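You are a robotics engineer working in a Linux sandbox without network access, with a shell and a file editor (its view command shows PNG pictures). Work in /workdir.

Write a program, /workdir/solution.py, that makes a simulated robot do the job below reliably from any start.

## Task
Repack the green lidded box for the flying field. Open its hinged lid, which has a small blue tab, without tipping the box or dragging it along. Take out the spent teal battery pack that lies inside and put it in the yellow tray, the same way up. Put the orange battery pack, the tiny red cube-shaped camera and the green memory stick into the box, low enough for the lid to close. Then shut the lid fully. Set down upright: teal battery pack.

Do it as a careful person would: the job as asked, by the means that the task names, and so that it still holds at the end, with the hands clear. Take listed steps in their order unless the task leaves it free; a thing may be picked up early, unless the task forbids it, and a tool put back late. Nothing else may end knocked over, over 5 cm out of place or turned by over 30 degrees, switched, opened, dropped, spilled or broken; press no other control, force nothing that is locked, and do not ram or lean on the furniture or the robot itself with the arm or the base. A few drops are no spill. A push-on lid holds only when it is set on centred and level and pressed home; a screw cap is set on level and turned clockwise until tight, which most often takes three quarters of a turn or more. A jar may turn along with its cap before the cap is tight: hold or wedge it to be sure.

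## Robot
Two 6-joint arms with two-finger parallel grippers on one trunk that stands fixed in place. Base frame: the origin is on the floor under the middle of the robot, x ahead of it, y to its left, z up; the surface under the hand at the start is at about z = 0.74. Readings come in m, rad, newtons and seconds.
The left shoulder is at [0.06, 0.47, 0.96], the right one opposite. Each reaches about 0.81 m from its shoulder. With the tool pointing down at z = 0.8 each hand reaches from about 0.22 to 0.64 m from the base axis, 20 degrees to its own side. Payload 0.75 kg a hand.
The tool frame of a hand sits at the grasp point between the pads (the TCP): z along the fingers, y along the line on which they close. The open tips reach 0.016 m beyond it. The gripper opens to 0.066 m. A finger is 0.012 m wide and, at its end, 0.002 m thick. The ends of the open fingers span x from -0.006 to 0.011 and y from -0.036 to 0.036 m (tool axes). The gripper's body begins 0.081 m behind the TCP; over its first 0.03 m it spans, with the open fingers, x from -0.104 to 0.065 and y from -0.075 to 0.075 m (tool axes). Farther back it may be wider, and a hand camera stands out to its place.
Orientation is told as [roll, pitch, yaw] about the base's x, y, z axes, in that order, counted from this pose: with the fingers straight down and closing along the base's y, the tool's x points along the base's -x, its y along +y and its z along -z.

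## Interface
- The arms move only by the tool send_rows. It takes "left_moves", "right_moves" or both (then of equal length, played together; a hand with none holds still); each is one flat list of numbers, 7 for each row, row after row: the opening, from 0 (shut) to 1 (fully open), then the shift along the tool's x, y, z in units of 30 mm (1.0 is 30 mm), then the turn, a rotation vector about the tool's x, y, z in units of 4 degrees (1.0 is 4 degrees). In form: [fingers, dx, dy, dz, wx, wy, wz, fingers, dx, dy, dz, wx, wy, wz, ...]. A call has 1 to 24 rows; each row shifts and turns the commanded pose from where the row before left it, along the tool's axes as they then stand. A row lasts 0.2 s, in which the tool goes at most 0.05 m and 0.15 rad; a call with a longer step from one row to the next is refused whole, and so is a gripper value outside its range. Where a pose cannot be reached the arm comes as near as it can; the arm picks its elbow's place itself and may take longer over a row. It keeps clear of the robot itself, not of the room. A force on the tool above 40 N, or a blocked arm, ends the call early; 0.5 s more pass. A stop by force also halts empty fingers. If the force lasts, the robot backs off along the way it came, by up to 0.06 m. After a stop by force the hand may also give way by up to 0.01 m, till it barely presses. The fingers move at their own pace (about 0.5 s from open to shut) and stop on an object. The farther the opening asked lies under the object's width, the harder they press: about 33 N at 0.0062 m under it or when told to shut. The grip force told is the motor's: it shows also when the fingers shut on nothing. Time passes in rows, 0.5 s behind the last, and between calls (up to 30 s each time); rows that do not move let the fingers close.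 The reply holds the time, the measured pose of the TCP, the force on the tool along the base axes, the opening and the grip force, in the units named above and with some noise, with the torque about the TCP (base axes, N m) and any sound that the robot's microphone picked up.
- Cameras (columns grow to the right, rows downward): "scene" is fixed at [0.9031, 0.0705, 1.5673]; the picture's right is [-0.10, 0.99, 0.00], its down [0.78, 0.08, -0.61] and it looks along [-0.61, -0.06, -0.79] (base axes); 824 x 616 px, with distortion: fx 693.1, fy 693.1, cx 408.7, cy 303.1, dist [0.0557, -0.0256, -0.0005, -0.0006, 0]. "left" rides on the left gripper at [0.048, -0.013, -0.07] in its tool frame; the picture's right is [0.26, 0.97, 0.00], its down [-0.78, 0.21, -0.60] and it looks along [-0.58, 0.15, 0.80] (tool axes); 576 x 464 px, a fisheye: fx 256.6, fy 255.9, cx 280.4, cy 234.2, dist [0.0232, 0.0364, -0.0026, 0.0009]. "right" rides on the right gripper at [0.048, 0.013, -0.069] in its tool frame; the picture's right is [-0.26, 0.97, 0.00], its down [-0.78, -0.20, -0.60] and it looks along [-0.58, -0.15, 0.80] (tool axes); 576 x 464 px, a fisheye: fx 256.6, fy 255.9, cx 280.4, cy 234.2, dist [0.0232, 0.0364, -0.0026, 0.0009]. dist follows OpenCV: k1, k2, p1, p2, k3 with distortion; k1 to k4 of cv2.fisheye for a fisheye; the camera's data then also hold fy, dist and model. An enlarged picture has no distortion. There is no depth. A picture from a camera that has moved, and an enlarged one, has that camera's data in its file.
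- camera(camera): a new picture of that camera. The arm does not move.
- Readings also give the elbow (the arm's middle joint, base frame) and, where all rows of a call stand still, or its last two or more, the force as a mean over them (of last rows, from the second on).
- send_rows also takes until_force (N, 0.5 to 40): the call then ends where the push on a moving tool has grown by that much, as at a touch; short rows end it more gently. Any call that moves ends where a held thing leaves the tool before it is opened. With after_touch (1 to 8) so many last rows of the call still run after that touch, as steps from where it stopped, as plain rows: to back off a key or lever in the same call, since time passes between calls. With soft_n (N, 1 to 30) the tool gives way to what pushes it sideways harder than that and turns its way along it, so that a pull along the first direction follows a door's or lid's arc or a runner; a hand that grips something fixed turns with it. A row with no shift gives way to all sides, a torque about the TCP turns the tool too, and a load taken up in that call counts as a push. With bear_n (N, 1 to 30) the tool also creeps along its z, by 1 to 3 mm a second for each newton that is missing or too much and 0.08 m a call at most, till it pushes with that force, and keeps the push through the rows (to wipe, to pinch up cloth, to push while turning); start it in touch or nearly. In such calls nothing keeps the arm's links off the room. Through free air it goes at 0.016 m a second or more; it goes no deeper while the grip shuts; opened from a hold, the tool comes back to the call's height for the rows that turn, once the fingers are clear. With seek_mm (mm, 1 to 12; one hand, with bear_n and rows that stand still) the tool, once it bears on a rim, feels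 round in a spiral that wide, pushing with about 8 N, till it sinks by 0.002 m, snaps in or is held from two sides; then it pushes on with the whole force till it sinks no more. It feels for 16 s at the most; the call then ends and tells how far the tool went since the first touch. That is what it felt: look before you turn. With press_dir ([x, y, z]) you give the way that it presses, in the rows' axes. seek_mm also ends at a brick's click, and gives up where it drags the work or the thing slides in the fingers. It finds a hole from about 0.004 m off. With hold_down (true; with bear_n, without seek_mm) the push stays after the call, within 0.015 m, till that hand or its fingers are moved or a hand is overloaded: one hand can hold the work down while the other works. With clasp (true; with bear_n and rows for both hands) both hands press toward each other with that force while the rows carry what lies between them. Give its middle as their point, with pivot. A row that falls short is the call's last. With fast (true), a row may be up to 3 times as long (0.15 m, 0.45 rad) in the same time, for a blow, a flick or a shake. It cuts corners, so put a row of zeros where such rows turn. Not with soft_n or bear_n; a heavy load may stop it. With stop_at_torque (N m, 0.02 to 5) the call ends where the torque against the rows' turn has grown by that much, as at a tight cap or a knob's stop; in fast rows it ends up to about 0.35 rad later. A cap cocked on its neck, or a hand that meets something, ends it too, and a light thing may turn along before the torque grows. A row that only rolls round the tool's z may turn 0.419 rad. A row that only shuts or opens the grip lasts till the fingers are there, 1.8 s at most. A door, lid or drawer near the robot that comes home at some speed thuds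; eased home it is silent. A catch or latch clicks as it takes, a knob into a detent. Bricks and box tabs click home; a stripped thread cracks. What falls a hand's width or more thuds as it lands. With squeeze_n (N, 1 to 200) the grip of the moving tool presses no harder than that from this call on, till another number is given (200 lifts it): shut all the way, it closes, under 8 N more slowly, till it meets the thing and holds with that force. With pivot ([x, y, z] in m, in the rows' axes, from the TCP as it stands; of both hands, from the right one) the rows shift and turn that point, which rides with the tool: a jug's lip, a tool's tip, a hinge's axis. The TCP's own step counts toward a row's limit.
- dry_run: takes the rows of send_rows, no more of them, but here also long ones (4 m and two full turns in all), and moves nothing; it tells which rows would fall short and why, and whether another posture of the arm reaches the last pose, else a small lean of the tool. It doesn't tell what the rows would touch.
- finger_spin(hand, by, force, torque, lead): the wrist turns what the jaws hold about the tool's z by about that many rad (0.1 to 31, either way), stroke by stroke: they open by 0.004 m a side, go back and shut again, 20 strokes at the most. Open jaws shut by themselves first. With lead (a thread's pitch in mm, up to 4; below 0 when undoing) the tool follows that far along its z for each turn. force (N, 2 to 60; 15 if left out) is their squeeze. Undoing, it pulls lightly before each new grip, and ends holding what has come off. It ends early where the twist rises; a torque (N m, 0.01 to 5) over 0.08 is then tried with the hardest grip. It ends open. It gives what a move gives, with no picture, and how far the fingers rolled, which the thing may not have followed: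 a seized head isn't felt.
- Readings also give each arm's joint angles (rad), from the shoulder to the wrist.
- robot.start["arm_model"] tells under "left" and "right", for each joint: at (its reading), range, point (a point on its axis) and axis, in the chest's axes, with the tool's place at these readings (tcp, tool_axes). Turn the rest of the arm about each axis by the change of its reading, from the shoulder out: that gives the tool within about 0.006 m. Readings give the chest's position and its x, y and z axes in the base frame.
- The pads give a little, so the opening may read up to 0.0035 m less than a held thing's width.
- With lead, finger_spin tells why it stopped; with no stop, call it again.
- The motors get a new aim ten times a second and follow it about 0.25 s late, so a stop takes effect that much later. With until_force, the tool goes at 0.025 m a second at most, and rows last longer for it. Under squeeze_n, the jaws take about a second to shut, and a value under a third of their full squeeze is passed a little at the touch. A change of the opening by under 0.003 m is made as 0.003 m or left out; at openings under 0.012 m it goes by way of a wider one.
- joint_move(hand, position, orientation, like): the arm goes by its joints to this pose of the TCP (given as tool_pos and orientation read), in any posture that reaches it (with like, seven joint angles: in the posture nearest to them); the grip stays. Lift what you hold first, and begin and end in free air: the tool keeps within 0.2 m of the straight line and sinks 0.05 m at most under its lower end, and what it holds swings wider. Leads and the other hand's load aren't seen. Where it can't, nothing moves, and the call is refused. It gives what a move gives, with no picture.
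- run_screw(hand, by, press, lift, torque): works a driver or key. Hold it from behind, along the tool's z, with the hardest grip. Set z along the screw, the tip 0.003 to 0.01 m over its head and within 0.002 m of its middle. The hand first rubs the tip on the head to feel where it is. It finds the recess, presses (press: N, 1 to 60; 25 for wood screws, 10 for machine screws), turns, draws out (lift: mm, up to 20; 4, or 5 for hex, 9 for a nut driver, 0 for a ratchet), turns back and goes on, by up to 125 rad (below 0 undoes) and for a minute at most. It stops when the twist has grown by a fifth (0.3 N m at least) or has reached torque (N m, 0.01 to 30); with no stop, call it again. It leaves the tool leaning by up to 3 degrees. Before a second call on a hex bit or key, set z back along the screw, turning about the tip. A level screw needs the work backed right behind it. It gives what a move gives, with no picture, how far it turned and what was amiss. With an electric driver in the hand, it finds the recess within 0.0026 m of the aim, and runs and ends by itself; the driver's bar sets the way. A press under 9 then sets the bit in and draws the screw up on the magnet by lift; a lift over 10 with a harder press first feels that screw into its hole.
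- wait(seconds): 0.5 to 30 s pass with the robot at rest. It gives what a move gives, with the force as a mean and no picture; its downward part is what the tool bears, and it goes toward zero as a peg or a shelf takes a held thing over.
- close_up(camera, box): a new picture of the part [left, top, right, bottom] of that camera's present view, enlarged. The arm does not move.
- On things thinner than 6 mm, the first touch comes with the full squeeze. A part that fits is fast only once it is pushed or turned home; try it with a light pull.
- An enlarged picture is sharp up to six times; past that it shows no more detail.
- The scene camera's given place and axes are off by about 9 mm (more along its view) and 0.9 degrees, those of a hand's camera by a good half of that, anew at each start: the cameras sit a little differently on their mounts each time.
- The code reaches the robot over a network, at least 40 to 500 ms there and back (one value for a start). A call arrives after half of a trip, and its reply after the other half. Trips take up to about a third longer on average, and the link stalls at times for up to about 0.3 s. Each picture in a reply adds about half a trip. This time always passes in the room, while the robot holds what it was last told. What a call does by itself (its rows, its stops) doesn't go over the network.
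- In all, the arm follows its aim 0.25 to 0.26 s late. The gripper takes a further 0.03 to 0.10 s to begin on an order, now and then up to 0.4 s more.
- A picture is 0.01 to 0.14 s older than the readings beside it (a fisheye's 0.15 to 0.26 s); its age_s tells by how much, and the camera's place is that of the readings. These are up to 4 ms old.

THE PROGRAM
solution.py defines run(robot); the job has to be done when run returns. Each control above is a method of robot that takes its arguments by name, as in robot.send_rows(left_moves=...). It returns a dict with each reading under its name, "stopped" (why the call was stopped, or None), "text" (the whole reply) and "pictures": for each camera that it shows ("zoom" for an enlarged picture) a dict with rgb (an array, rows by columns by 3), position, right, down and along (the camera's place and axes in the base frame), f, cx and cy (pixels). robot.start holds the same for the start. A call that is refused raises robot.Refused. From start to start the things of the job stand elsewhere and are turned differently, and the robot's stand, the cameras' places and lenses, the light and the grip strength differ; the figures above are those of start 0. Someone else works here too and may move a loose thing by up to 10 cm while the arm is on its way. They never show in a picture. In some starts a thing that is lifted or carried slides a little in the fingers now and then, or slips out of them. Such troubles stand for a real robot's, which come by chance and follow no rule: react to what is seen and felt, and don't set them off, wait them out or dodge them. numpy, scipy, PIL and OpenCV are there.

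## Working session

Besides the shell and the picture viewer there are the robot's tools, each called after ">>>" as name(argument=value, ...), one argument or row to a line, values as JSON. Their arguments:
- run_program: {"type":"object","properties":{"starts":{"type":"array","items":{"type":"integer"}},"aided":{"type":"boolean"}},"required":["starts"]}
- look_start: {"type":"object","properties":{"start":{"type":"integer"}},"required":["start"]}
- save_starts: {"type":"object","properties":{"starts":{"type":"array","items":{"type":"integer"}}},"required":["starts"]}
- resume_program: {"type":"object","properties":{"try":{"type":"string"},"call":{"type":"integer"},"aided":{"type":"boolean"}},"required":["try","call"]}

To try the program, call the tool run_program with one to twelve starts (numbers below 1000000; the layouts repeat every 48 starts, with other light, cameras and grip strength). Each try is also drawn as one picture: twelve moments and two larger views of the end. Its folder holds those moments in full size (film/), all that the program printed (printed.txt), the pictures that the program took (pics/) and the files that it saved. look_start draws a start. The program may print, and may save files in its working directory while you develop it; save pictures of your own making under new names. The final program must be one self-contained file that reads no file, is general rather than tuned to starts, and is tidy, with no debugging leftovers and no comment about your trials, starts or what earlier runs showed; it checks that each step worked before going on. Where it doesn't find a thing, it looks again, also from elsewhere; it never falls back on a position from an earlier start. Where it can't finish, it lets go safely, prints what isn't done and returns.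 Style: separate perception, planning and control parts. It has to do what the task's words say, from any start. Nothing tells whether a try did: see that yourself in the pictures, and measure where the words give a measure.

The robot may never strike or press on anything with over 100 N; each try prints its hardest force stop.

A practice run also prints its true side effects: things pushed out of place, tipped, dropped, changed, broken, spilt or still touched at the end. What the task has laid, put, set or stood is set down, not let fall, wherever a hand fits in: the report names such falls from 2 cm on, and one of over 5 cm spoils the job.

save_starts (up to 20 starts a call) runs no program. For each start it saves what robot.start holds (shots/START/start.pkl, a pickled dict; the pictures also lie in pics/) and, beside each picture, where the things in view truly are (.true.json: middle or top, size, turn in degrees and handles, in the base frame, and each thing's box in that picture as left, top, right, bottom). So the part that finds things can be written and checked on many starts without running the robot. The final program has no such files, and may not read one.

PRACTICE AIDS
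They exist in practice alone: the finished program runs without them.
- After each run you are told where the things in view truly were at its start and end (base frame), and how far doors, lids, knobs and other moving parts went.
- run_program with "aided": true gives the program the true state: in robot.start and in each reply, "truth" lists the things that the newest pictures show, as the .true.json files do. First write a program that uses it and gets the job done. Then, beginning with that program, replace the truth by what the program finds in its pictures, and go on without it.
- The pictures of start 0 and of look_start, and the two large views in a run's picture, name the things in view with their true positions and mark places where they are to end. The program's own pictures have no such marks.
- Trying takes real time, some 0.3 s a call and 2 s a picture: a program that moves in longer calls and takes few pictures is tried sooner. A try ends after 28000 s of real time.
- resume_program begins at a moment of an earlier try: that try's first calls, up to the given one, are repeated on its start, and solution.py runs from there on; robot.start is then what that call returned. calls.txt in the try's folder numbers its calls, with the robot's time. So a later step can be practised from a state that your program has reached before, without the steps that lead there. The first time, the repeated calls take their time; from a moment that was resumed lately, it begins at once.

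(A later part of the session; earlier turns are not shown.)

```bash
cd /workdir && cat src/c_planning.py
```

```text
# ----------------------------------------------------------------------------
# Planning
# ----------------------------------------------------------------------------

OPEN_WIDTH = 0.066
TIP = np.array([0.004, 0.0, 0.016])
LID_AJAR, LID_HALF_OPEN, LID_OPEN = rad(1.3), rad(58), rad(105)


def filled(low, high, radius):
    """Balls (x, y, z, radius) that fill a block."""
    lines = [np.linspace(a + 0.75 * radius, b - 0.75 * radius, max(2, round((b - a) / (1.5 * radius))))
             for a, b in zip(low, high)]
    return np.column_stack(grid(*lines, [radius]))


HAND_BODY = np.vstack([filled([-0.024, -0.076, -0.112], [0.024, 0.076, -0.078], 0.013),
                       filled([0.024, -0.028, -0.09], [0.066, 0.028, -0.063], 0.013),
                       filled([-0.122, -0.03, -0.15], [-0.03, 0.03, -0.098], 0.018),
                       [[-0.005, 0.0, z, 0.045] for z in (-0.135, -0.17, -0.2)]])


def hand_balls(width):
    """The hand at this opening as balls in the tool frame."""
    back, across, side = grid([0.0, 0.005, 0.011, 0.018, 0.027, 0.037, 0.048, 0.062, 0.076], [0, 0.5, 1], [-1, 1])
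    radius = np.minimum(0.001 + 0.16 * back, 0.011)
    low, high = -0.001 - 0.42 * back + radius, 0.009 + 0.28 * back - radius
    x = np.maximum(low, -0.018) * (1 - across) + np.minimum(high, 0.018) * across
    fingers = np.column_stack([x, side * (width / 2 + np.minimum(0.24 * back, 0.013)), TIP[2] - back, radius])
    return np.vstack([fingers, HAND_BODY])


def arm_balls(model, path, local):
    """Centres of the balls of the hand (`local`) and the arm for each joint vector of a path, and their radii."""
    elbow, wrist, tcp, tool = model.links(np.reshape(path, (-1, 6)))
    hand = tcp[:, None] + local[:, :3] @ np.swapaxes(tool, 1, 2)
    fore, upper = np.linspace(elbow, wrist, 6, axis=1), np.linspace(elbow, model.kin.shoulder, 6, axis=1)[:, 1:3]
    return np.concatenate([hand, fore, upper], 1), np.r_[local[:, 3], [0.045] * 8]


class Block:
    """An obstacle between two corners in a frame of its own; with `wall`, an open container."""

    def __init__(self, origin, axes, low, high, wall=None):
        self.middle, self.axes, self.wall = origin + axes @ np.add(low, high) / 2, axes, wall
        self.half = np.subtract(high, low) / 2
        self.extent = abs(axes) @ self.half

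    def distance(self, points):
        beyond = abs((points - self.middle) @ self.axes) - self.half
        side = np.maximum(beyond[:, 0], beyond[:, 1])
        np.maximum(beyond, 0, out=beyond)
        if self.wall:
            beyond[:, 0] += np.maximum(-side - self.wall, 0)
        return np.sqrt(np.einsum("ij,ij->i", beyond, beyond))


class Obstacles:
    """What an arm must keep clear of: the table, the robot's stand, the things, clutter and the other arm."""

    NEAR = 0.04
    WHOLE_HAND = np.array([[0, 0, -0.02, 0.05], [0, 0, -0.09, 0.085], [-0.07, 0, -0.125, 0.07]])

    def __init__(self, things, clutter, postures):
        self.things, self.clutter, self.postures = things, clutter, postures
        self.blocks = [Block(np.zeros(3), np.eye(3), [-0.2, -0.6, 0.7], [0.182, 0.6, 0.835]),
                       Block(np.zeros(3), np.eye(3), [-0.12, -0.04, 0.8], [-0.02, 0.04, 1.8])]
        for name, thing in things.items():
            x, y, z = thing.shape.size * [0.5, 0.5, 1]
            if name == "box":
                self.blocks += [Block(thing.hinge, thing.lid_axes, [-x, -0.161, 0], [x, 0.003, 0.004]),
                                Block(thing.hinge, thing.lid_axes, [-0.015, -0.172, -0.001], [0.015, -0.16, 0.005])]
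                z = BOX_HEIGHT
            hollow = name == "tray" or name == "box" and thing.pose[3] > 0.5
            self.blocks.append(Block(thing.origin, thing.axes, [-x, -y, 0], [x, y, z], 0.004 if hollow else None))
        self.arms = {model: arm_balls(model, q, self.WHOLE_HAND) for model, q in postures.items()}

    def changed(self, **things):
        """The same with these things elsewhere, or (None) left out."""
        things = {name: thing for name, thing in {**self.things, **things}.items() if thing is not None}
        return Obstacles(things, self.clutter, self.postures)

    def with_lid(self, angle):
        box = self.things["box"]
        return self.changed(box=Placed(box.shape, [*box.pose[:3], angle]))

    def clearance(self, model, path, balls, sink=0.0):
        """For each joint vector the least gap to an obstacle (up to NEAR), and the least height over clutter.
        The table counts as lower by `sink`."""
        centres, radii = arm_balls(model, path, balls)
        above = centres[..., 2] - radii - TABLE_Z
        gap = np.minimum((above + sink).min(1), self.NEAR)
        low, high = centres.min(0) - radii[:, None] - self.NEAR, centres.max(0) + radii[:, None] + self.NEAR
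        for block in self.blocks:
            near = np.all((low < block.middle + block.extent) & (high > block.middle - block.extent), 1)
            if near.any():
                distance = block.distance(centres[:, near].reshape(-1, 3)).reshape(len(centres), -1)
                gap = np.minimum(gap, (distance - radii[near]).min(1))
        for other, ((spots,), sizes) in self.arms.items():
            for spot, size in zip(spots, sizes + 0.02) if other is not model else ():
                near = np.all((low < spot + size) & (high > spot - size), 1)
                if near.any():
                    gap = np.minimum(gap, (np.linalg.norm(centres[:, near] - spot, axis=2) - radii[near]).min(1) - size)
        heights = self.clutter.height_at(centres)
        return gap, np.where(heights > 0, above - heights, 1.0).min(1)

    def cost(self, model, path, balls, least=0.001):
        """How awkward each joint vector is near the table: tight, over clutter, stretched or near a joint's limit.
        Infinite if it is out of reach or nearer than `least` to an obstacle."""
        path = np.reshape(path, (-1, 6))
        cost, usable = np.full(len(path), np.inf), np.flatnonzero(np.isfinite(path).all(1))
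        if len(usable) > 30:
            usable = usable[self.clearance(model, path[usable], balls[::7], sink=0.016)[0] > least]
        if len(usable):
            q = path[usable]
            gap, over = self.clearance(model, q, balls, sink=0.016)
            span = np.linalg.norm(model.links(q)[1] - model.kin.shoulder, axis=1)
            strains = [(0.013 - gap) / 0.005, np.minimum(0.005 - over, 0.02) / 0.007, (span - 0.55) / 0.03,
                       (0.45 - q[:, 4]) / 0.2, (abs(q[:, 5]) - 2.7) / 0.3, (abs(q[:, 3]) - 1.5) / 0.5]
            cost[usable] = np.where((gap > least) & (span < 0.601), (np.maximum(strains, 0) ** 2).sum(0), np.inf)
        return cost


def joint_line(begin, end, step=0.012):
    """Joint vectors from begin (left out) to end, with the hand moving about `step` from one to the next."""
    travel = abs(end - begin) @ [0.55, 0.55, 0.4, 0.2, 0.2, 0.1]
    return np.linspace(begin, end, int(travel / step / 1.5) + 2)[1:]


def route(obstacles, model, begin, end, balls):
    """Corners of a free joint path from begin to end, or None."""
    random = np.random.default_rng(0)
    ends = np.array([begin, end])
    end_gaps, end_overs = obstacles.clearance(model, ends, balls)
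    positions, tools = model.pose(ends)

    def free(corners, margin, heed_clutter):
        path = np.vstack([joint_line(a, b) for a, b in zip([begin, *corners], corners)])
        gap, over = obstacles.clearance(model, path, balls)
        away = 0.25 * np.linalg.norm(model.pose(path)[0][:, None] - positions, axis=2)
        return (np.all(gap > np.minimum(margin, (end_gaps - 0.003 + away).min(1))) and
                (not heed_clutter or np.all(over > np.minimum(0.01, (end_overs - 0.01 + away).min(1)))))

    def retreats(index):
        shifts = [height * Z + back * unit((model.kin.shoulder - positions[index]) * [1, 1, 0]) + along * tools[index, :, 2]
                  for height, back, along in zip(*grid([0.0, 0.05, 0.12, 0.2], [0.0, 0.06, 0.15], [0.0, -0.05]))]
        found = model.solve(positions[index] + np.array(shifts), tools[index])
        return [q for q in found if np.all(abs(q - ends[index]) < 1.2)] or [ends[index]]

    firsts, lasts = retreats(0), retreats(1)
    options = [[end]] + [[first, last, end] for first in firsts for last in lasts]
    for _ in range(120):
        first, last = firsts[random.integers(len(firsts))], lasts[random.integers(len(lasts))]
        middle = first + random.uniform(0, 1, 6) * (last - first) + random.normal(0, 0.25, 6) * [1, 1, 1, 0, 1, 0]
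        if np.all((middle > model.kin.low + 0.1) & (middle < model.kin.high - 0.1)) and middle[4] > 0.3:
            options.append([first, middle, last, end])
    options.sort(key=lambda corners: np.linalg.norm(np.diff([begin, *corners], axis=0) * [3, 3, 2, 1, 1, 0.5], axis=1).sum())
    for margin, heed_clutter in ((0.025, True), (0.012, False)):
        for corners in options[:1] + options[1:40:3] + options[40::5]:
            if free(corners, margin, heed_clutter):
                return corners
    return None


def rest_joints(model):
    """A posture off to the arm's own side, out of the way of the other arm and the scene camera."""
    return np.array([-0.25 * np.sign(model.kin.shoulder[1]), -0.2, 1.75, 0.0, 1.5, 0.0])


def viewpoints(obstacles, model, target, distance, near):
    """Postures from which the hand's camera sees a point from about this distance, those like `near` first."""
    heading, tilt, spin = grid(rad(np.arange(0, 360, 30)), rad([0, 15, 30, 45]), rad(np.arange(0, 360, 45)))
    tools = rot_z(heading) @ rot_y(tilt) @ rot_z(spin) @ DOWN
    sight = tools @ unit([-0.15, 0.0, 1.0])
    q = model.solve(target - distance * sight - tools @ [0.048, 0.0, -0.07], tools)
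    cost = obstacles.cost(model, q, hand_balls(OPEN_WIDTH), least=0.03) + (tilt / rad(35)) ** 2
    cost += np.nan_to_num(((q - near) ** 2).sum(1))
    return [q[i] for i in np.argsort(cost) if np.isfinite(cost[i])]


def way_out(obstacles, model, q, height, loads):
    """The best straight path up and away from q, and its cost, for a hand that is each of `loads` (balls) on it."""
    position, tool = model.pose(q)
    best = None, np.inf
    for direction, price in ((unit(Z - tool[:, 2]), 0.0), (Z, 0.1), (-tool[:, 2], 0.2), (unit(0.5 * Z - tool[:, 2] + 0.4 * unit(model.kin.shoulder - position)), 0.5)):
        path = model.line(q, position + direction * height / direction[2], step=0.012) if price < best[1] else None
        if path is not None:
            cost = price + max(obstacles.cost(model, [q, *path], balls).max() for balls in loads)
            best = min(best, (np.vstack([q, path]), cost), key=lambda option: option[1])
    return best


class Grip:
    """How a thing may be taken. Styles: height of the fingertips, play of the open jaws, price. The hand may
    lean across the thing or be skewed (degrees), and lie off its middle; it may be set down with a tilt."""

    def __init__(self, styles, leans, skews, offsets, tilts):
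        self.styles, self.offsets = np.array(styles), offsets
        self.leans, self.skews, self.tilts = (sorted({*angles, *np.negative(angles)}) for angles in (leans, skews, tilts))


GRIPS = {
    "teal pack": Grip([(0.018, 0.022, 0), (0.026, 0.014, 1.5)], [0, 8], [0, 12, 24, 36], [0, -0.015, 0.015], [0]),
    "orange pack": Grip([(0.013, 0.022, 0), (0.016, 0.012, 1), (0.025, 0.01, 3)],
                        [0, 6, 12], [0, 12, 24], [0, -0.015, 0.015], [0, 10]),
    "camera": Grip([(0.003, 0.018, 0), (0.006, 0.01, 1.2)], [0, 8, 16, 24], [0, 12], [0], [0, 12, 24]),
    "stick": Grip([(0.0012, 0.016, 0), (0.0012, 0.009, 1.2)], [0, 6, 12], [0, 12, 24, 36], [0, -0.008, 0.008], [0, 10, 20]),
}


class Grasp:
    """A thing's place in the hand, and the path up from where the hand takes it."""

    def __init__(self, name, model, choice, opening, origin, axes):
        self.name, self.model, self.choice, self.opening = name, model, choice, opening
        self.origin, self.axes, self.width = origin, axes, SHAPES[name].size[1]
        x, y, z = SHAPES[name].size * [0.5, 0.5, 1]
        points = np.column_stack(grid(np.linspace(-x, x, 7), [-y, 0, y], [0, z / 2, z]))
        self.balls = np.vstack([hand_balls(self.width), np.c_[origin + points @ axes.T, np.zeros(len(points))]])
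        self.corners = origin + block([-x, -y, 0], [x, y, z]) @ axes.T
        self.path, self.cost = None, np.inf

    def thing(self, q, floor):
        """The thing as it stands when the hand lets go of it at q."""
        position, tool = self.model.pose(q)
        heading = tool @ self.axes[:, 0]
        pose = [*(position + tool @ self.origin)[:2], np.arctan2(heading[1], heading[0]), 0.0]
        return Placed(SHAPES[self.name], pose, floor)


def lift_height(floor):
    """Out of the box a thing has to rise over the rim; from the table a little less will do."""
    return BOX_HEIGHT + 0.02 if floor > TABLE_Z + TRAY_FLOOR else 0.06


def cheapest(obstacles, model, q, prices, balls, least, count=500):
    """Indices of the usable joint vectors among those of lowest price, with their whole cost, best first."""
    reached = np.flatnonzero(np.isfinite(q).all(1) & np.isfinite(prices))
    reached = reached[np.argsort(prices[reached])]
    indices, costs = np.zeros(0, int), np.zeros(0)
    for first in range(0, len(reached), count):
        batch = reached[first:first + count]
        if len(costs) > 40 and np.sort(costs)[40] < prices[batch[0]]:
            break
        cost = prices[batch] + obstacles.cost(model, q[batch], balls, least)
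        indices, costs = np.r_[indices, batch[np.isfinite(cost)]], np.r_[costs, cost[np.isfinite(cost)]]
    return indices[np.argsort(costs)], np.sort(costs)


def grasps(obstacles, name, model, like=None):
    """The best way for this arm to take a thing at each pitch of the hand, best first; with `like`,
    that grasp alone if it still fits."""
    thing, grip = obstacles.things[name], GRIPS[name]
    choices = np.array(grid([0, 180], np.arange(-50, 51, 10), grip.leans, grip.skews, grip.offsets,
                            range(len(grip.styles)))) if like is None else like.choice[:, None]
    flip, pitch, lean, skew, offset, style = choices
    tip_height, play, price = grip.styles[style.astype(int)].T
    price = price + (pitch / 40) ** 2 + (1.7 * lean / max(grip.leans)) ** 2 + (skew / 18) ** 2 + (offset / 0.016) ** 2
    axes = rot_z(thing.pose[2] + rad(skew))
    tools = axes @ rot_x(rad(lean)) @ rot_y(rad(pitch)) @ rot_z(rad(flip)) @ DOWN
    width = thing.shape.size[1] / np.cos(rad(skew)) + 0.012 * np.tan(rad(abs(skew)))
    opening = np.minimum(np.round((width + play) / 0.002) * 0.002, OPEN_WIDTH)
    height = tip_height + 0.005 * abs(tools[:, 2, 0]) + opening / 2 * abs(tools[:, 2, 1])
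    middles = thing.point(offset[:, None] * X)
    positions = middles + height[:, None] * Z - tools @ TIP
    q = model.solve(positions, tools)
    others, cost = obstacles.changed(**{name: None}), price.copy()
    for value in np.unique(opening):
        cost[opening == value] += others.cost(model, q[opening == value], hand_balls(value))
    found, tries = {}, {}
    for i in np.argsort(cost)[:np.isfinite(cost).sum()]:
        kind = flip[i], pitch[i]
        tries[kind] = tries.get(kind, 0) + 1
        if tries[kind] > 4 or kind in found and found[kind].cost < cost[i] + 1:
            continue
        origin = middles[i] - offset[i] * axes[i, :, 0] - positions[i]
        grasp = Grasp(name, model, choices[:, i], opening[i], origin @ tools[i], tools[i].T @ axes[i])
        grasp.path, rest = way_out(others, model, q[i], lift_height(thing.floor), [hand_balls(opening[i]), grasp.balls])
        grasp.cost = price[i] + rest
        if grasp.cost < (found[kind].cost if kind in found else np.inf):
            found[kind] = grasp
    return sorted(found.values(), key=lambda grasp: grasp.cost)


class Spots:
    """Places where a thing may be set down: points on one floor, yaws, and a price for each."""

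    def __init__(self, points, yaws, prices, upright=False):
        self.points, self.yaws, self.prices, self.upright = points, yaws, prices, upright
        self.floor = points[0, 2]


def spots_in_tray(tray):
    x, y, yaw = grid([0, -0.01, 0.01], [0, -0.01, 0.01], rad(np.arange(0, 360, 15)))
    points = tray.point(np.c_[x, y, 0 * x + TRAY_FLOOR])
    return Spots(points, tray.pose[2] + yaw, (x ** 2 + y ** 2) / 0.012 ** 2 + np.sin(yaw) ** 2, upright=True)


def spots_in_box(box, name, waiting, shoulders):
    """While other things are `waiting`, a spot costs by the share of the floor within easy reach that it takes up."""
    x, y = grid(np.linspace(-0.09, 0.09, 13), np.linspace(-0.054, 0.054, 7))
    points = box.point(np.c_[x, y, 0 * x + BOX_FLOOR])
    front = min(shoulders, key=lambda shoulder: box.local(shoulder)[1])
    ease = np.clip((0.69 - np.linalg.norm((points - front)[:, :2], axis=1)) / 0.08, 0.01, 1)
    taken = np.exp(-(np.linalg.norm(points[:, None] - points, axis=2) / (SHAPES[name].size[0] / 2 + 0.025)) ** 2)
    index, yaw = grid(range(len(points)), rad(np.arange(0, 360, 15)))
    price = 12 * min(waiting, 2) * (taken @ ease) / ease.sum()
    return Spots(points[index], box.pose[2] + yaw, price[index] - price.min() + 0.2 * np.sin(2 * yaw) ** 2)


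def spots_on_table(obstacles, name, shoulder):
    """Bare places with room round them where a thing lies handy for the arm at this shoulder."""
    clutter, size = obstacles.clutter, SHAPES[name].size
    bare = ndimage.binary_closing(clutter.bare & (clutter.heights == 0), iterations=2)
    points = clutter.feet[::3, ::3][ndimage.distance_transform_edt(bare)[::3, ::3] * clutter.CELL > size[1] / 2]
    room = points[:, 0] - 0.17
    for other, thing in obstacles.things.items():
        if other != name:
            beyond = np.maximum(abs(thing.local(points)[:, :2]) - thing.shape.size[:2] / 2, 0)
            room = np.minimum(room, np.linalg.norm(beyond, axis=1))
    reach = points - shoulder
    price = (np.maximum(np.hypot(reach[:, 0], reach[:, 1]) - 0.52, 0) / 0.04) ** 2
    price += (np.maximum(0.065 - room, 0) / 0.015) ** 2 + (points[:, 1] / 0.15) ** 2
    index, yaw = grid(np.argsort(price)[:70], rad(np.arange(0, 360, 15)))
    askew = np.sin(yaw - np.arctan2(reach[index, 1], reach[index, 0])) ** 2
    return Spots(points[index], yaw, price[index] + 2 * askew, upright=True)


def placings(obstacles, grasp, spots, count=1):
    """The best ways to set a held thing down, each as the path up from there and its cost."""
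    model, others, size = grasp.model, obstacles.changed(**{grasp.name: None}), SHAPES[grasp.name].size
    index, tilt = grid(range(len(spots.yaws)), rad([0] if spots.upright else GRIPS[grasp.name].tilts))
    tools = rot_z(spots.yaws[index]) @ rot_y(tilt) @ grasp.axes.T
    foot = SHAPES[grasp.name].parts[0].high[0] * abs(np.sin(tilt))
    q = model.solve(spots.points[index] + foot[:, None] * Z - tools @ grasp.origin, tools)
    loads = [grasp.balls, hand_balls(release_width(grasp))]
    price = spots.prices[index] + (foot / 0.004) ** 2 + ((q[:, 5] - grasp.path[0, 5]) / 4) ** 2
    indices, _ = cheapest(others, model, q, price, np.vstack([loads[0][len(loads[1]):], loads[1]]), 0.004)
    found, used = [], []
    for i in indices[:30 * count]:
        if all(np.linalg.norm(spots.points[index[i]] - point) > 0.02 for point in used) or count == 1:
            path, rest = way_out(others, model, q[i], lift_height(spots.floor), loads)
            if path is not None:
                found.append((path, price[i] + rest))
                used.append(spots.points[index[i]])
        if len(found) == count + 2:
            break
    return sorted(found, key=lambda placing: placing[1])[:count]


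def release_width(grasp):
    return grasp.width + 0.011


class Transfer:
    """A grasp, and the spots to which it is to take a thing; `staged` if these are only on the way."""

    def __init__(self, grasp, spots, cost, staged=False):
        self.grasp, self.spots, self.cost, self.staged = grasp, spots, cost, staged


def direct_transfer(obstacles, options, spots_for):
    """Of these grasps, the one that serves best to take a thing and set it on one of the spots."""
    best = Transfer(None, None, np.inf)
    for grasp in sorted(options, key=lambda grasp: grasp.cost):
        if grasp.cost + 1.5 > best.cost:
            break
        spots = spots_for(grasp.model)
        for _, cost in placings(obstacles, grasp, spots):
            if grasp.cost + cost < best.cost:
                best = Transfer(grasp, spots, grasp.cost + cost)
    return best


def staged_transfer(obstacles, later, options, models, spots_for):
    """The best move of a thing to a spot on the table from which, among the `later` obstacles, it can go on."""
    best = Transfer(None, None, np.inf)
    for second in sorted(models, key=lambda model: np.linalg.norm(spots_for(model).points - model.kin.shoulder, axis=1).mean()):
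        if not options or best.grasp:
            break
        name = options[0].name
        first = direct_transfer(obstacles, options, lambda _: spots_on_table(obstacles, name, second.kin.shoulder))
        for path, cost in placings(obstacles, first.grasp, first.spots, 3) if first.grasp else []:
            thing = first.grasp.thing(path[0], TABLE_Z)
            then = later.changed(**{name: thing})
            cost += first.grasp.cost + direct_transfer(then, grasps(then, name, second), spots_for).cost
            if cost < best.cost:
                spot = Spots(thing.origin[None], thing.pose[2:3], np.zeros(1), upright=True)
                best = Transfer(first.grasp, spot, cost, staged=True)
            if best.cost < first.cost + 6:
                break
    return best


def best_transfer(obstacles, name, models, spots_for):
    """The next move that brings a thing to one of the spots: at one go or, where that is awkward, by a stage."""
    options = [grasp for model in models for grasp in grasps(obstacles, name, model)]
    direct = direct_transfer(obstacles, options, spots_for)
    if direct.cost < 8 + min([grasp.cost for grasp in options], default=0):
        return direct
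    staged = staged_transfer(obstacles, obstacles, options, models, spots_for)
    return staged if staged.cost + 4 < direct.cost else direct


def early_transfer(obstacles, name, models, spots_for):
    """The move, if one is needed before the box is opened, of a thing that the open lid would shield."""
    later = obstacles.with_lid(LID_OPEN)
    shielded = min([grasp.cost for model in models for grasp in grasps(later, name, model)], default=np.inf)
    options = [grasp for model in models for grasp in grasps(obstacles, name, model)] if shielded > 6 else []
    return staged_transfer(obstacles, later, [grasp for grasp in options if grasp.cost < shielded - 3], models, spots_for)


class Brace:
    """A hand set against a long wall of the box: the tool's point that touches, and its pose in the box's frame."""

    def __init__(self, model, opening, tip, point, tool, price):
        self.model, self.opening, self.price = model, opening, price
        self.tip, self.point, self.tool = np.array(tip), np.array(point), tool
        self.inward, self.end = -np.sign(point[1]) * Y, np.sign(point[0])

    def joints(self, box, gap=0.0, rise=0.0, roll=0.0):
        """The joints with the hand off the wall, higher, or rolled so that the finger nearer the tab rises."""
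        tool = box.axes @ rot_y(self.end * roll) @ self.tool
        return self.model.solve(box.point(self.point - gap * self.inward + rise * Z) - tool @ self.tip, tool)

    def approach(self, box):
        return np.array([self.joints(box, gap, rise) for gap, rise in ((0.06, 0.06), (0.025, 0.0), (0.004, 0.0))])


PRY_ROLL = rad(24)


def catch_braces(obstacles, models):
    """The hands' places for undoing the catch, and their cost. The front hand has one fingertip just under the
    seam of the lid and the other lower, under the tab; the rear hand pushes against it."""
    box, others = obstacles.things["box"], obstacles.changed(box=None)
    front, rear = sorted(models, key=lambda model: box.local(model.kin.shoulder)[1])
    end = np.sign(box.local(front.kin.shoulder)[0])
    fronts, rears = [], []
    for tilt, opening in zip(*grid([40, 45, 50, 55, 60], [0.046, 0.038])):
        tool = rot_z(end * rad(3)) @ rot_y(-end * rad(17)) @ rot_x(rad(tilt)) @ rot_z(rad(-90)) @ DOWN
        fronts.append(Brace(front, opening, [0.009, end * (opening / 2 + 0.001), 0.016],
                            [end * (opening + 0.006), -BOX_HALF[1], 0.062], tool,
                            ((tilt - 51) / 8) ** 2 + (0.046 - opening) / 0.008))
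    for tilt, flip, roll in zip(*grid([30, 36, 42, 50, 58], [0, 180], [0, 12, 24])):
        opening = OPEN_WIDTH if roll == 0 else 0.046
        tool = rot_y(end * rad(roll)) @ rot_x(rad(-tilt)) @ rot_z(rad(flip - 90)) @ DOWN
        rears.append(Brace(rear, opening, [0.009 if flip else -0.001, 0.0, 0.016],
                           [end * 0.04, BOX_HALF[1], 0.06 - opening / 2 * np.sin(rad(roll))], tool,
                           ((tilt - 42) / 9) ** 2 + (roll / 9) ** 2 + flip / 360))

    def cost(brace):
        path = [*brace.approach(box), brace.joints(box, -0.004)]
        if brace.model is front:
            path.append(brace.joints(box, -0.004, 0.008, PRY_ROLL))
        return brace.price + others.cost(brace.model, path, hand_balls(brace.opening)).max()

    front, rear = min(fronts, key=cost), min(rears, key=cost)
    return front, rear, cost(front) + cost(rear)


class Stroke:
    """A path on which shut fingertips lead the lid: its first and last poses are clear of the lid."""

    def __init__(self, model, path, cost):
        self.model, self.path, self.cost = model, path, cost


def lid_stroke(obstacles, models, angles, tracks, facing, spread):
    """The best stroke through these angles of the lid. Each track gives the fingertips' place at each angle, in
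    the coordinates of the shut box, and a price. The fingers point within `spread` of `facing` (same axes)."""
    box = obstacles.things["box"]
    lids = [Placed(box.shape, [*box.pose[:3], angle]) for angle in angles]
    scenes = [obstacles.with_lid(max(angle, 0.0)) for angle in angles]
    heading, tilt, spin = grid(rad(np.arange(0, 360, 15)), rad([8, 20, 32, 44, 52, 60, 70, 80, 90]), rad([0, 90, 180, 270]))
    tools = rot_z(heading) @ rot_y(tilt) @ rot_z(spin) @ DOWN
    balls = hand_balls(0.0)
    balls = balls[balls[:, 2] < -0.015]

    def clear_of(lid, point, axes):
        away = unit(-axes[..., 2] - 0.3 * np.sign(facing[2]) * lid.lid_axes[:, 2])
        return lid.lid_point(point) + 0.035 * away - axes @ TIP

    def ends(model, point, index):
        askew = np.arccos(np.clip(tools[:, :, 2] @ lids[index].lid_axes @ unit(facing), -1, 1))
        q = model.solve(lids[index].lid_point(point) - tools @ TIP, tools)
        price = np.where(askew < spread, 2 * (askew / spread) ** 2, np.inf)
        chosen, cost = (values[:80] for values in cheapest(scenes[index], model, q, price, balls, 0.004, count=150))
        off = model.solve(clear_of(lids[index], point, tools[chosen]), tools[chosen])
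        return tools[chosen], q[chosen], cost + scenes[index].cost(model, off, balls)

    def stroke(model, track, first, last):
        axes = turn(np.linspace(0, 1, len(angles))[:, None] * turn_vector(last @ first.T)) @ first
        positions = np.array([lid.lid_point(point) for lid, point in zip(lids, track)]) - axes @ TIP
        path = model.through(np.vstack([clear_of(lids[0], track[0], first), positions, clear_of(lids[-1], track[-1], last)]),
                             np.array([first, *axes, last]))
        if path is None:
            return Stroke(model, None, np.inf)
        return Stroke(model, path, max(scene.cost(model, q, balls)[0] for scene, q in zip(scenes, path[1:])))

    options = []
    for model in models:
        for track, price in tracks:
            (firsts, q0, cost0), (lasts, q1, cost1) = ends(model, track[0], 0), ends(model, track[-1], -1)
            swing = np.arccos(np.clip((np.einsum("aij,bij->ab", firsts, lasts) - 1) / 2, -1, 1))
            cost = price + cost0[:, None] + cost1 + 2 * swing ** 2 + 0.2 * ((q0[:, None] - q1) ** 2).sum(2)
            for a, b in zip(*np.unravel_index(np.argsort(cost, None)[:8], cost.shape)):
                options.append((cost[a, b], model, track, firsts[a], lasts[b]))
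    best = Stroke(None, None, np.inf)
    for cost, *option in sorted(options, key=lambda option: option[0])[:40]:
        if cost + 0.5 < best.cost:
            found = stroke(*option)
            found.cost += cost
            best = min(best, found, key=lambda stroke: stroke.cost)
    return best


def lifting_stroke(obstacles, models):
    """From under the tab to half open."""
    box = obstacles.things["box"]
    models = [min(models, key=lambda model: box.local(model.kin.shoulder)[1])]
    angles = np.linspace(box.pose[3] - rad(10), LID_HALF_OPEN, 18)
    radius = np.interp(angles, rad([3, 35]), [0.167, 0.148])
    tracks = [(HINGE + np.c_[0 * radius, -radius, 0 * radius - 0.004], 0.0)]
    return lid_stroke(obstacles, models, angles, tracks, [0, 1, 0.3], rad(68))


def pushing_stroke(obstacles, models, target):
    """From the lid's present angle to the target, on its inner face to open it or on its outer face to shut it."""
    box = obstacles.things["box"]
    way = np.sign(target - box.pose[3])
    angles = np.linspace(box.pose[3], target, int(abs(target - box.pose[3]) / rad(5)) + 2)
    end = np.sign(box.local(models[0].kin.shoulder)[0])
    tracks = [(np.tile(HINGE + [end * along, -radius, 0.0015 - 0.004 * way], (len(angles), 1)),
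               (along / 0.09) ** 2 + (0.148 - radius) / 0.01)
              for along, radius in zip(*grid([0.0, 0.05, 0.1], [0.148, 0.12] if target else [0.148]))]
    return lid_stroke(obstacles, models, angles, tracks, way * Z, rad(68 if target else 55))
```

```bash
cd /workdir && cat dev/harness.py dev/rp.py dev/mp.py dev/tru.py dev/load.py; ls runs | tail -12; du -sh runs; df -h . | tail -1
```

```text
# ---- development harness ----
import pickle as _pk, time as _tm, traceback as _tb
np.set_printoptions(suppress=True, linewidth=250, precision=1)
_LOG = open('log.txt', 'w', buffering=1)
_print = print
def print(*a, **k): _print(*a, file=_LOG)
_S = dict(truth={}, events=[], calls=0, last=None, worker=None)
_NM = {'box':'battery safe','tray':'yellow reject tray','orange pack':'orange','teal pack':'teal','camera':'mini camera','stick':'memory stick'}
def _note(reply):
    for t in reply.get('truth') or []:
        n = t['name']
        if n == 'battery pack': n = 'teal' if max(t['size'][2], sorted(t['size'])[1]) > 0.041 else 'orange'
        _S['truth'][n] = t
def _state():
    T = _S['truth']
    if 'battery safe' not in T: return ''
    b = T['battery safe']; _S.setdefault('b0', np.array(b['centre']))
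    return 'box %s y%.0f t%.0f lid %.1f' % ((np.array(b['centre']) - _S['b0']) * 1e3, b['yaw'], b['tilt'], T.get('battery safe lid', {}).get('now', -1))
def trace(*a):
    r = _S['last']
    print('[%d]' % _S['calls'], *a, '|', *(['F', np.array(r['right_wrist_force']).round(), np.array(r['left_wrist_force']).round()] if r and a[0] in ('catch','press') else []), _state())
class _Spy:
    def __init__(s, robot): s.r, s.start, s.Refused = robot, robot.start, robot.Refused; _note(s.start)
    def __getattr__(s, k):
        def f(**kw):
            _S['calls'] += 1
            r = getattr(s.r, k)(**kw); _note(r)
            if 'left_tool_pos' in r:
                _S['last'] = r
                x = [l for l in r['text'].split('\n') if l and not l.startswith(('left', 'right', 'chest', 't:', 'stops so far'))]
                if x or r['stopped']: print('[%d]' % _S['calls'], '!!', (r['stopped'] or '')[:110], x if not r['stopped'] else [l for l in x if r['stopped'] not in l], np.array(r['right_wrist_force']).round(), np.array(r['left_wrist_force']).round(), _state())
            return r
        return f
def _c(x): return x.side if isinstance(x, ArmModel) else dict(held=x.name, side=x.model.side, corners=x.corners, origin=x.origin, axes=x.axes) if isinstance(x, Grasp) else x
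def _wrap(name):
    old = getattr(World, name)
    def f(self, *a, **k):
        out = old(self, *a, **k)
        _S['events'].append((name, [_c(x) for x in a], {n: _c(x) for n, x in k.items()}, dict(_S['truth']), _S['calls']))
        if name == 'observe':
            T = _S['truth']; s = ''
            for n in out.found:
                p = self[n].pose; t = T.get(_NM[n])
                if t is None: s += ' %s(%.0f,%.0f,%.0f)' % (n[:3], p[0]*1e3, p[1]*1e3, np.degrees(p[2])); continue
                c = np.array(t['centre'][:2]); y = rad(t['yaw'])
                if n == 'camera': y -= np.pi / 2; c = c - 0.0055 * np.array([np.cos(y), np.sin(y)])
                s += ' %s(%.0f,%.0f,%.0f)' % (n[:3], *(p[:2] - c) * 1e3, np.degrees(wrap(p[2] - y, 2*np.pi if n in ('box','camera') else np.pi)))
                if n == 'box': s += 'lid%.1f/%.1f' % (np.degrees(p[3]), T.get('battery safe lid', {}).get('now', -1))
            print('[%d]' % _S['calls'], 'see', a[1].side if len(a) > 1 and a[1] else 'scene', s)
        return out
    setattr(World, name, f)
for _n in ('observe', 'disturb', 'expect', 'forget'): _wrap(_n)
_run = run
def run(robot):
    t0 = _tm.time()
    try: _run(_Spy(robot))
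    except Exception: _tb.print_exc(file=_LOG); _print(_tb.format_exc()[-300:])
    print('calls', _S['calls'], 'real %.0f' % (_tm.time() - t0), 'sim', _S['last'] and _S['last']['t'], _state())
    st = {k: v for k, v in robot.start.items() if k != 'pictures'}
    _pk.dump((st, _S['events']), open('events.pkl', 'wb'))
# replay perception: rp.py RUN [calls to draw...]   (env Q=1: only large errors)
from load import *
import os,types
NM={'box':'battery safe','tray':'yellow reject tray','orange pack':'orange','teal pack':'teal','camera':'mini camera','stick':'memory stick'}
def replay(run,show=(),quiet=False,hook=None):
    st,ev=pickle.load(open(glob.glob(f'/workdir/runs/{run}*/events.pkl')[0],'rb'))
    M={k:ArmModel(st,k) for k in('left','right')}; w=World(list(M.values())); ims=[]
    def c(x):
        if isinstance(x,str) and x in M: return M[x]
        if isinstance(x,dict) and 'held' in x: return types.SimpleNamespace(name=x['held'],model=M[x['side']],corners=x['corners'],origin=x['origin'],axes=x['axes'])
        return x
    for name,a,k,T,call in ev:
        a=[c(x) for x in a]; k={n:c(x) for n,x in k.items()}
        if hook: hook(w,name,a,k,call)
        if name!='observe' and isinstance(a[0],str) and a[0] not in w and name=='disturb': continue
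        out=getattr(w,name)(*a,**k)
        if name!='observe': continue
        s=''; bad=False
        b=w['box'].pose[:2]-T['battery safe']['centre'][:2] if 'box' in w and 'battery safe' in T else np.zeros(2)
        for n in out.found:
            p=w[n].pose; t=T.get(NM[n])
            if t is None: s+=' %s?'%n[:3]; continue
            cc=np.array(t['centre'][:2]); y=rad(t['yaw'])
            if n=='camera': y-=np.pi/2; cc=cc-0.0055*np.array([np.cos(y),np.sin(y)])
            e=(p[:2]-cc-(b if n!='box' else 0))*1e3; ey=np.degrees(wrap(p[2]-y,2*np.pi if n in('box','camera') else np.pi))
            s+=' %s(%.0f,%.0f,%.0f)'%(n[:3],*e,ey); bad|=np.hypot(*e)>(15 if n=='box' else 10) or abs(ey)>5
            if n=='box':
                L=T.get('battery safe lid',{}).get('now',-1); s+='lid%.1f/%.1f'%(np.degrees(p[3]),L); bad|=abs(np.degrees(p[3])-L)>(1 if L<5 else 4)
        if bad and call>0 or not quiet or call in show: print(run,call,a[1].side if len(a)>1 and a[1] else 'scene',s)
        if call in show:
            im=draw(out,w); im[~out.usable]=im[~out.usable]//2+np.uint8([60,0,0]); ims.append(cv2.resize(im,(int(im.shape[1]*464/im.shape[0]),464),interpolation=cv2.INTER_AREA))
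        if show and call>=max(show): break
    if ims:
        rows=[np.hstack(ims[i:i+3]) for i in range(0,len(ims),3)]; W=max(r.shape[1] for r in rows)
        cv2.imwrite('/workdir/v/a.png',np.vstack([np.pad(r,((0,0),(0,W-r.shape[1]),(0,0))) for r in rows]))
    return w
if __name__=='__main__':
    replay(sys.argv[1],[int(a) for a in sys.argv[2:]],quiet=bool(os.environ.get('Q')) or len(sys.argv)>2)
import cv2,numpy as np,glob,sys
# montage of a run's own pictures: mp.py RUN [first last] 
f=[x for x in sorted(glob.glob(f'/workdir/runs/{sys.argv[1]}*/pics/*.png')) if '/000_' not in x]
if len(sys.argv)>2: f=[x for x in f if any(a in x.split('/')[-1] for a in sys.argv[2:])]
im=[cv2.imread(x) for x in f]; print([x.split('/')[-1] for x in f]); H=464 if len(im)<=3 else 330
im=[cv2.resize(i,(int(i.shape[1]*H/i.shape[0]),H),interpolation=cv2.INTER_AREA) for i in im]
n=3 if len(im)<=6 else 4; rows=[np.hstack(im[i:i+n]) for i in range(0,len(im),n)]; W=max(r.shape[1] for r in rows)
cv2.imwrite('/workdir/v/a.png',np.clip(np.vstack([np.pad(r,((0,0),(0,W-r.shape[1]),(0,0))) for r in rows])*1.3,0,255).astype('uint8'))
import numpy as np,pickle,json
def allthings(s):
    T=[]
    for c in ['scene','left','right']:
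        for t in json.load(open(f'/workdir/shots/{s}/pics/000_{c}.true.json'))['things']:
            if not any(t['name']==u['name'] and t['centre']==u['centre'] for u in T): T.append(t)
    return T
def start(s): return pickle.load(open(f'/workdir/shots/{s}/start.pkl','rb'))
import pickle,time,sys,json,glob
for _f in sorted(glob.glob('/workdir/src/[a-e]_*.py')):
    exec(compile(open(_f).read(),_f,'exec'))
from tru import allthings,start
np.set_printoptions(suppress=True,linewidth=220,precision=1)
NAMES={'box':'battery safe','tray':'yellow reject tray','orange pack':'battery pack','camera':'mini camera','stick':'memory stick'}
def draw(pic,world,scale=1):
    im=np.ascontiguousarray(np.clip(pic.rgb[...,::-1]*200,0,255).astype('uint8')); im=cv2.resize(im,None,fx=scale,fy=scale,interpolation=cv2.INTER_CUBIC)
    for n in world.floors:
        for c,_ in world[n].outlines(pic.eye):
            rim=np.linspace(c,np.roll(c,-1,0),8,endpoint=False,axis=1)
            cv2.polylines(im,[np.rint(((pic.pixels(rim)+.5)*scale-.5)*8).astype(np.int32)],True,(255,0,255) if n in pic.found else (255,255,0),1,cv2.LINE_AA,3)
    return im
def errs(world,T,rel=True):
    out={}
    for n,t in NAMES.items():
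        if t not in T: continue
        if n not in world: out[n]=None; continue
        p=world[n].pose; out[n]=np.r_[(p[:2]-T[t]['centre'][:2])*1e3,np.degrees(wrap(p[2]-rad(T[t]['yaw']),min(np.pi,SHAPES[n].symmetry)))]
    return out
021_start13
022_start13
023_start13
024_start13
025_start13
026_start13
027_start13
028_start13
029_start0
029_start13
030_start13
030_start2
514M	runs
/dev/vda        252G  2.2G   79G   3% /
```

```bash
cd /workdir && grep -n -E "catch|!!|SETBACK" runs/030_start2/log.txt | head -20 | cut -c1-260; echo; grep -n -E "catch|!!|SETBACK" runs/030_start13/log.txt | head -50 | cut -c1-230
```

```text
12:[39] catch 0 0 62.0 0.0 [-51.7 -82.6  63.1] [ -5.7 -84.8  49.5] [-38.   82.7  58.1] -0.0 | F [-15. -10.   6.] [-14.  10.   5.] box [0. 0. 0.] y0 t0 lid -0.0
13:[40] catch 8 0 62.0 0.0 [-51.3 -82.2  64. ] [ -5.3 -84.4  50.4] [-38.   82.7  58.3] -1.2 | F [ -5. -14.  -4.] [-1. 12. -8.] box [0. 0. 0.] y0 t0 lid -0.0
14:[41] catch 16 0 62.0 0.0 [-51.1 -82.2  64.4] [ -5.  -84.1  51.1] [-37.7  82.7  59.5] -2.2 | F [  5. -18.  -6.] [ 4. 17. -8.] box [0. 0. 0.] y0 t0 lid -0.0
15:[42] catch 16 0 67.0 0.0 [-52.9 -82.3  65. ] [ -7.  -84.4  51. ] [-37.   82.4  60.3] -2.5 | F [ 15. -11. -10.] [ -4.  20. -10.] box [0. 0. 0.] y0 t0 lid -0.0
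16:[43] catch 16 0 69.0 0.0 [-52.9 -82.3  65.9] [ -7.1 -84.4  51.9] [-36.7  82.1  60.7] -2.3 | F [ 18.  -9. -11.] [-3. 21.  5.] box [ 0. -1.  0.] y-1 t0 lid -0.0
17:[44] catch 16 0 71.0 0.0 [-52.8 -82.6  67. ] [ -6.9 -84.8  53.1] [-36.7  82.   60.7] -1.9 | F [ 18. -10. -12.] [-8. 24.  4.] box [ 0. -1.  0.] y-1 t0 lid -0.0
18:[45] catch 16 0 73.0 0.0 [-53.  -82.4  69.2] [ -7.1 -84.5  55.3] [-36.5  82.   60.6] -1.5 | F [ 17. -10. -11.] [-7. 23.  4.] box [ 0. -1.  0.] y-1 t0 lid -0.0
19:[46] catch 16 0 75.0 0.0 [-53.  -82.3  70.6] [ -7.1 -84.5  56.6] [-36.6  81.8  60.5] -1.1 | F [ 17.  -9. -12.] [-13.  26.   6.] box [ 0. -1.  0.] y-1 t0 lid 0.1
20:[47] catch 16 0 77.0 0.0 [-53.3 -82.5  70.4] [ -7.4 -84.7  56.4] [-36.4  81.8  60.3] -0.8 | F [ 20.  -8. -14.] [-8. 24.  6.] box [ 0. -1.  0.] y0 t0 lid 0.1
21:[48] catch 18 3 70.4 0.0 [-52.8 -82.4  70.1] [ -6.7 -84.2  56.8] [-35.8  81.6  60.3] -0.6 | F [-16. -30.  10.] [ 4. 20.  4.] box [ 0. -1.  0.] y-1 t0 lid 0.1
22:[49] !! stopped in row 1 (right hand): the force on the tool passed its limit at 40 N (the readings are from after the stop); the commanded pose is now the measured one ['stops so far: 1, the hardest at 40 N'] [ 4.  2. -0.] [-1.  2. -0.] box [ 0. -1.  0.] y
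23:[49] catch 25 6 70.4 0.0 [-50.9 -82.6  70. ] [ -4.8 -84.4  56.9] [-35.8  82.3  59.7] -0.4 | F [ 4.  2. -0.] [-1.  2. -0.] box [ 0. -1.  0.] y-1 t0 lid 0.0
24:[50] !! None ['stops so far: 1, the hardest at 40 N'] [ 17.   7. -10.] [15. -9. -8.] box [ 0. -2.  0.] y0 t0 lid -0.0
25:Trying again: an arm was stopped at the catch
26:[50] SETBACK an arm was stopped at the catch | box [ 0. -2.  0.] y0 t0 lid -0.0
28:[51] !! None ['stops so far: 1, the hardest at 40 N'] [2. 2. 4.] [11. -6. -8.] box [ 0. -2.  0.] y0 t0 lid -0.0
29:[52] !! None ['stops so far: 1, the hardest at 40 N'] [-13.  -7.   7.] [10. -6. -7.] box [ 0. -2.  0.] y0 t0 lid -0.0
30:[53] !! None ['stops so far: 1, the hardest at 40 N'] [-12.  -4.   8.] [ 9. -5. -5.] box [ 0. -2.  0.] y0 t0 lid -0.0
31:[54] !! None ['stops so far: 1, the hardest at 40 N'] [-10.  -3.   6.] [ 8. -5. -6.] box [ 0. -2.  0.] y0 t0 lid -0.0
32:[55] !! None ['stops so far: 1, the hardest at 40 N'] [-14.  -4.   8.] [ 8. -5. -6.] box [ 0. -2.  0.] y0 t0 lid -0.0

12:[40] catch 0 0 62.0 0.0 [-51.9 -80.5  60.8] [ -6.1 -82.9  46.5] [-39.3  80.9  59.9] -0.4 | F [-14.  -5.   6.] [-12.  12.   4.] box [0. 0. 0.] y0 t0 lid -0.0
13:[41] catch 8 0 62.0 0.0 [-50.4 -80.8  61.8] [ -4.6 -83.2  47.8] [-36.3  80.   62.3] -0.5 | F [ -1. -10.  -8.] [-2. 14. -3.] box [0. 0. 0.] y0 t0 lid -0.0
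14:[42] catch 16 0 62.0 0.0 [-48.8 -80.8  63.2] [ -2.9 -83.   49.5] [-33.8  79.5  63.9] 0.9 | F [ -5. -20.  -6.] [ 2. 17. -5.] box [ 0. -1.  0.] y0 t0 lid -0.0
15:[43] catch 16 0 67.0 0.0 [-51.3 -81.6  62.3] [ -5.4 -83.8  48.2] [-31.9  78.3  63.3] 3.3 | F [ 18. -11. -11.] [-3. 22. 10.] box [ 0. -1.  0.] y0 t0 lid -0.0
16:[44] catch 16 0 69.0 0.0 [-52.7 -82.   63.3] [ -6.9 -84.2  49.1] [-30.8  77.9  63.4] 5.3 | F [ 17. -12. -12.] [ 5. 18. 11.] box [ 0. -2.  0.] y0 t0 lid -0.0
17:[45] catch 16 0 71.0 0.0 [-52.8 -82.3  64.2] [ -7.  -84.6  49.9] [-30.7  77.8  63.2] 7.3 | F [  9. -15. -10.] [ 5. 17. 10.] box [ 0. -2.  0.] y0 t0 lid -0.0
18:[46] catch 16 0 73.0 0.0 [-52.7 -82.1  66. ] [ -6.9 -84.4  51.8] [-30.7  77.8  63.2] 9.2 | F [ 10. -16. -10.] [ 3. 18. 13.] box [ 0. -2.  0.] y0 t0 lid -0.0
19:[47] catch 18 3 66.0 0.0 [-51.8 -82.1  59.3] [ -5.9 -84.1  45.5] [-30.1  77.8  63. ] 11.2 | F [-16. -27.   7.] [ 1. 24. 15.] box [ 0. -2.  0.] y0 t0 lid -0.0
20:[48] catch 25 6 66.0 0.0 [-50.5 -82.2  57.9] [ -4.6 -84.4  44.2] [-30.1  77.4  63.2] 13.0 | F [ -8. -29.   6.] [ 9. 21. -0.] box [ 0. -2.  0.] y0 t0 lid -0.0
21:[49] catch 25 6 57.9 3.0 [-53.2 -82.5  48. ] [ -6.7 -84.7  36.2] [-30.1  77.4  63.2] 14.9 | F [ 18. -21.  -9.] [10. 21.  0.] box [ 0. -2.  0.] y0 t0 lid -0.0
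22:[50] catch 12 3 57.9 3.0 [-55.6 -82.6  48.7] [ -9.1 -84.4  36.8] [-30.3  77.9  63. ] 16.8 | F [ 16.  -9. -11.] [ 9. 11. 12.] box [ 0. -2.  0.] y0 t0 lid -0.0
23:[51] catch 0 0 57.9 3.0 [-54.  -81.6  50.7] [ -7.6 -84.   38.6] [-41.   80.2  46.7] 18.6 | F [ 3. -1. -9.] [ 2. -2.  3.] box [ 0. -2.  0.] y0 t0 lid -0.0
30:[80] catch 0 0 62.0 0.0 [-51.8 -80.4  62.1] [ -5.9 -82.8  48.3] [-38.7  80.6  59. ] -0.3 | F [-14.  -4.   5.] [-14.  13.   3.] box [ 0. -2.  0.] y0 t0 lid -0.0
31:[81] catch 8 0 62.0 0.0 [-50.8 -80.4  63. ] [ -4.9 -82.7  49.2] [-38.3  80.2  59.4] -0.9 | F [ -4. -12.  -6.] [ 2.  9. -7.] box [ 0. -2.  0.] y0 t0 lid -0.0
32:[82] catch 16 0 62.0 0.0 [-50.9 -80.3  64.2] [ -4.9 -82.4  50.6] [-37.2  80.3  60.5] -1.2 | F [ -4. -19.  -4.] [ 9. 12. -8.] box [ 0. -2.  0.] y0 t0 lid -0.0
33:[83] catch 16 0 67.0 0.0 [-52.6 -80.2  63.6] [ -6.7 -82.4  49.8] [-36.9  80.2  60.8] -0.9 | F [ 16. -12. -11.] [-8. 25.  5.] box [ 0. -2.  0.] y0 t0 lid -0.0
34:[84] catch 16 0 69.0 0.0 [-53.  -80.4  65.1] [ -7.1 -82.5  51.3] [-36.2  79.8  60.9] -0.4 | F [ 16. -11. -11.] [-4. 20.  7.] box [ 0. -2.  0.] y-1 t0 lid -0.0
35:[85] catch 16 0 71.0 0.0 [-53.3 -80.4  67.8] [ -7.4 -82.6  53.9] [-36.   79.8  60.8] 0.1 | F [ 17. -10. -11.] [-5. 21.  5.] box [ 0. -2.  0.] y-1 t0 lid -0.0
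36:[86] catch 16 0 73.0 0.0 [-53.9 -80.2  70.2] [ -8.  -82.3  56.3] [-35.7  79.5  60.6] 0.6 | F [ 16. -10. -12.] [-1. 19.  5.] box [ 0. -2.  0.] y-1 t0 lid 0.1
37:[87] catch 16 0 75.0 0.0 [-54.4 -80.1  70.1] [ -8.5 -82.3  56.1] [-35.6  79.4  60.5] 1.0 | F [ 17. -11. -12.] [-4. 21.  6.] box [ 0. -2.  0.] y-1 t0 lid 0.1
38:[88] catch 18 3 70.1 0.0 [-52.6 -80.3  69.9] [ -6.5 -82.2  56.4] [-35.3  79.6  60.4] 1.3 | F [-14. -26.   8.] [-7. 26.  6.] box [ 0. -3.  0.] y-1 t0 lid 0.1
39:[89] catch 25 6 70.1 0.0 [-51.5 -79.9  69.9] [ -5.4 -81.9  56.6] [-35.   79.3  60.7] 1.6 | F [ -9. -31.  11.] [13. 15. -7.] box [ 0. -3.  0.] y-1 t0 lid 0.0
40:[90] catch 25 6 69.9 3.0 [-49.4 -80.2  69.8] [ -2.8 -82.5  58.5] [-35.   79.3  60.9] 2.0 | F [ 17. -21.  -3.] [ 8. 20.  2.] box [ 0. -2.  0.] y-1 t0 lid 0.0
41:[91] catch 25 6 69.9 4.5 [-51.8 -80.2  69.8] [ -4.9 -82.5  59.6] [-35.2  79.4  60.7] 2.6 | F [ 17. -19.  -3.] [ 5. 22.  4.] box [ 0. -3.  0.] y-1 t0 lid 0.0
42:[92] catch 25 6 69.9 6.0 [-51.8 -80.4  69.9] [ -4.8 -83.3  60.5] [-35.4  79.3  60.4] 3.0 | F [ 19. -20.  -4.] [ 3. 24.  5.] box [ 0. -3.  0.] y-1 t0 lid 0.1
43:[93] catch 25 6 69.9 7.5 [-51.8 -80.4  69.7] [ -4.8 -83.4  60.9] [-35.3  79.4  60.2] 3.2 | F [ 15. -21.  -3.] [-5. 30.  7.] box [ 0. -3.  0.] y-1 t0 lid 0.1
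44:[94] catch 25 6 69.9 9.0 [-52.1 -80.6  69.7] [ -4.9 -84.   61.7] [-34.9  79.3  60.1] 3.4 | F [ 18. -20.  -4.] [-1. 27.  6.] box [ 0. -3.  0.] y-1 t0 lid 0.2
45:[95] catch 25 6 69.9 10.5 [-52.2 -80.8  69.7] [ -4.8 -84.2  62.9] [-34.8  79.1  60. ] 3.4 | F [ 17. -20.  -4.] [-2. 27.  6.] box [ 0. -3.  0.] y-1 t0 lid 0.6
46:[96] catch 25 6 69.9 12.0 [-52.1 -81.2  69.6] [ -4.5 -84.6  64.4] [-35.2  78.7  59.9] 3.4 | F [ 16. -19.  -4.] [-1. 26.  5.] box [ 0. -3.  0.] y0 t0 lid 1.1
47:[97] catch 25 6 69.9 13.5 [-52.8 -81.4  69.8] [ -4.9 -84.   66.9] [-35.3  78.5  59.7] 3.4 | F [ 16. -19.  -3.] [-1. 27.  6.] box [ 0. -3.  0.] y0 t0 lid 3.3
48:[98] catch 25 6 69.9 15.0 [-52.8 -81.5  69.8] [ -4.8 -84.   68.2] [-35.5  78.4  59.9] 3.2 | F [ 15. -20.  -4.] [ 8. 17. -8.] box [ 0. -3.  0.] y0 t0 lid 2.7
49:[99] catch 25 6 69.9 16.5 [-52.6 -81.5  70. ] [ -4.7 -83.9  69.4] [-35.4  78.4  60.2] 3.1 | F [ 15. -21.  -2.] [ 9. 17. -9.] box [ 0. -3.  0.] y-1 t0 lid 3.1
50:[100] catch 12 3 69.9 16.5 [-52.4 -81.1  69.8] [ -4.4 -83.7  69.6] [-41.   79.6  56.2] 3.3 | F [12. -9. -6.] [ 1. 10.  4.] box [ 0. -3.  0.] y-1 t0 lid 3.2
51:[101] catch 0 0 69.9 16.5 [-53.2 -81.4  69.8] [ -5.2 -84.1  69.6] [-43.3  81.6  55.3] 1.0 | F [12.  6. -9.] [ 1. -1. -9.] box [ 0. -3.  0.] y-1 t0 lid 3.1
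109:[256] !! None ['heard: click'] [2. 1. 1.] [ 2. -0. 15.] box [0. 2. 0.] y0 t0 lid -0.0
113:[259] SETBACK no free way for the left arm | box [-1.  2.  0.] y0 t0 lid -0.0
115:[259] SETBACK no free way for the left arm | box [-1.  2.  0.] y0 t0 lid -0.0
117:[259] SETBACK no free way for the left arm | box [-1.  2.  0.] y0 t0 lid -0.0
119:[259] SETBACK no free way for the left arm | box [-1.  2.  0.] y0 t0 lid -0.0
121:[259] SETBACK no free way for the left arm | box [-1.  2.  0.] y0 t0 lid -0.0
123:[259] SETBACK no free way for the left arm | box [-1.  2.  0.] y0 t0 lid -0.0
```

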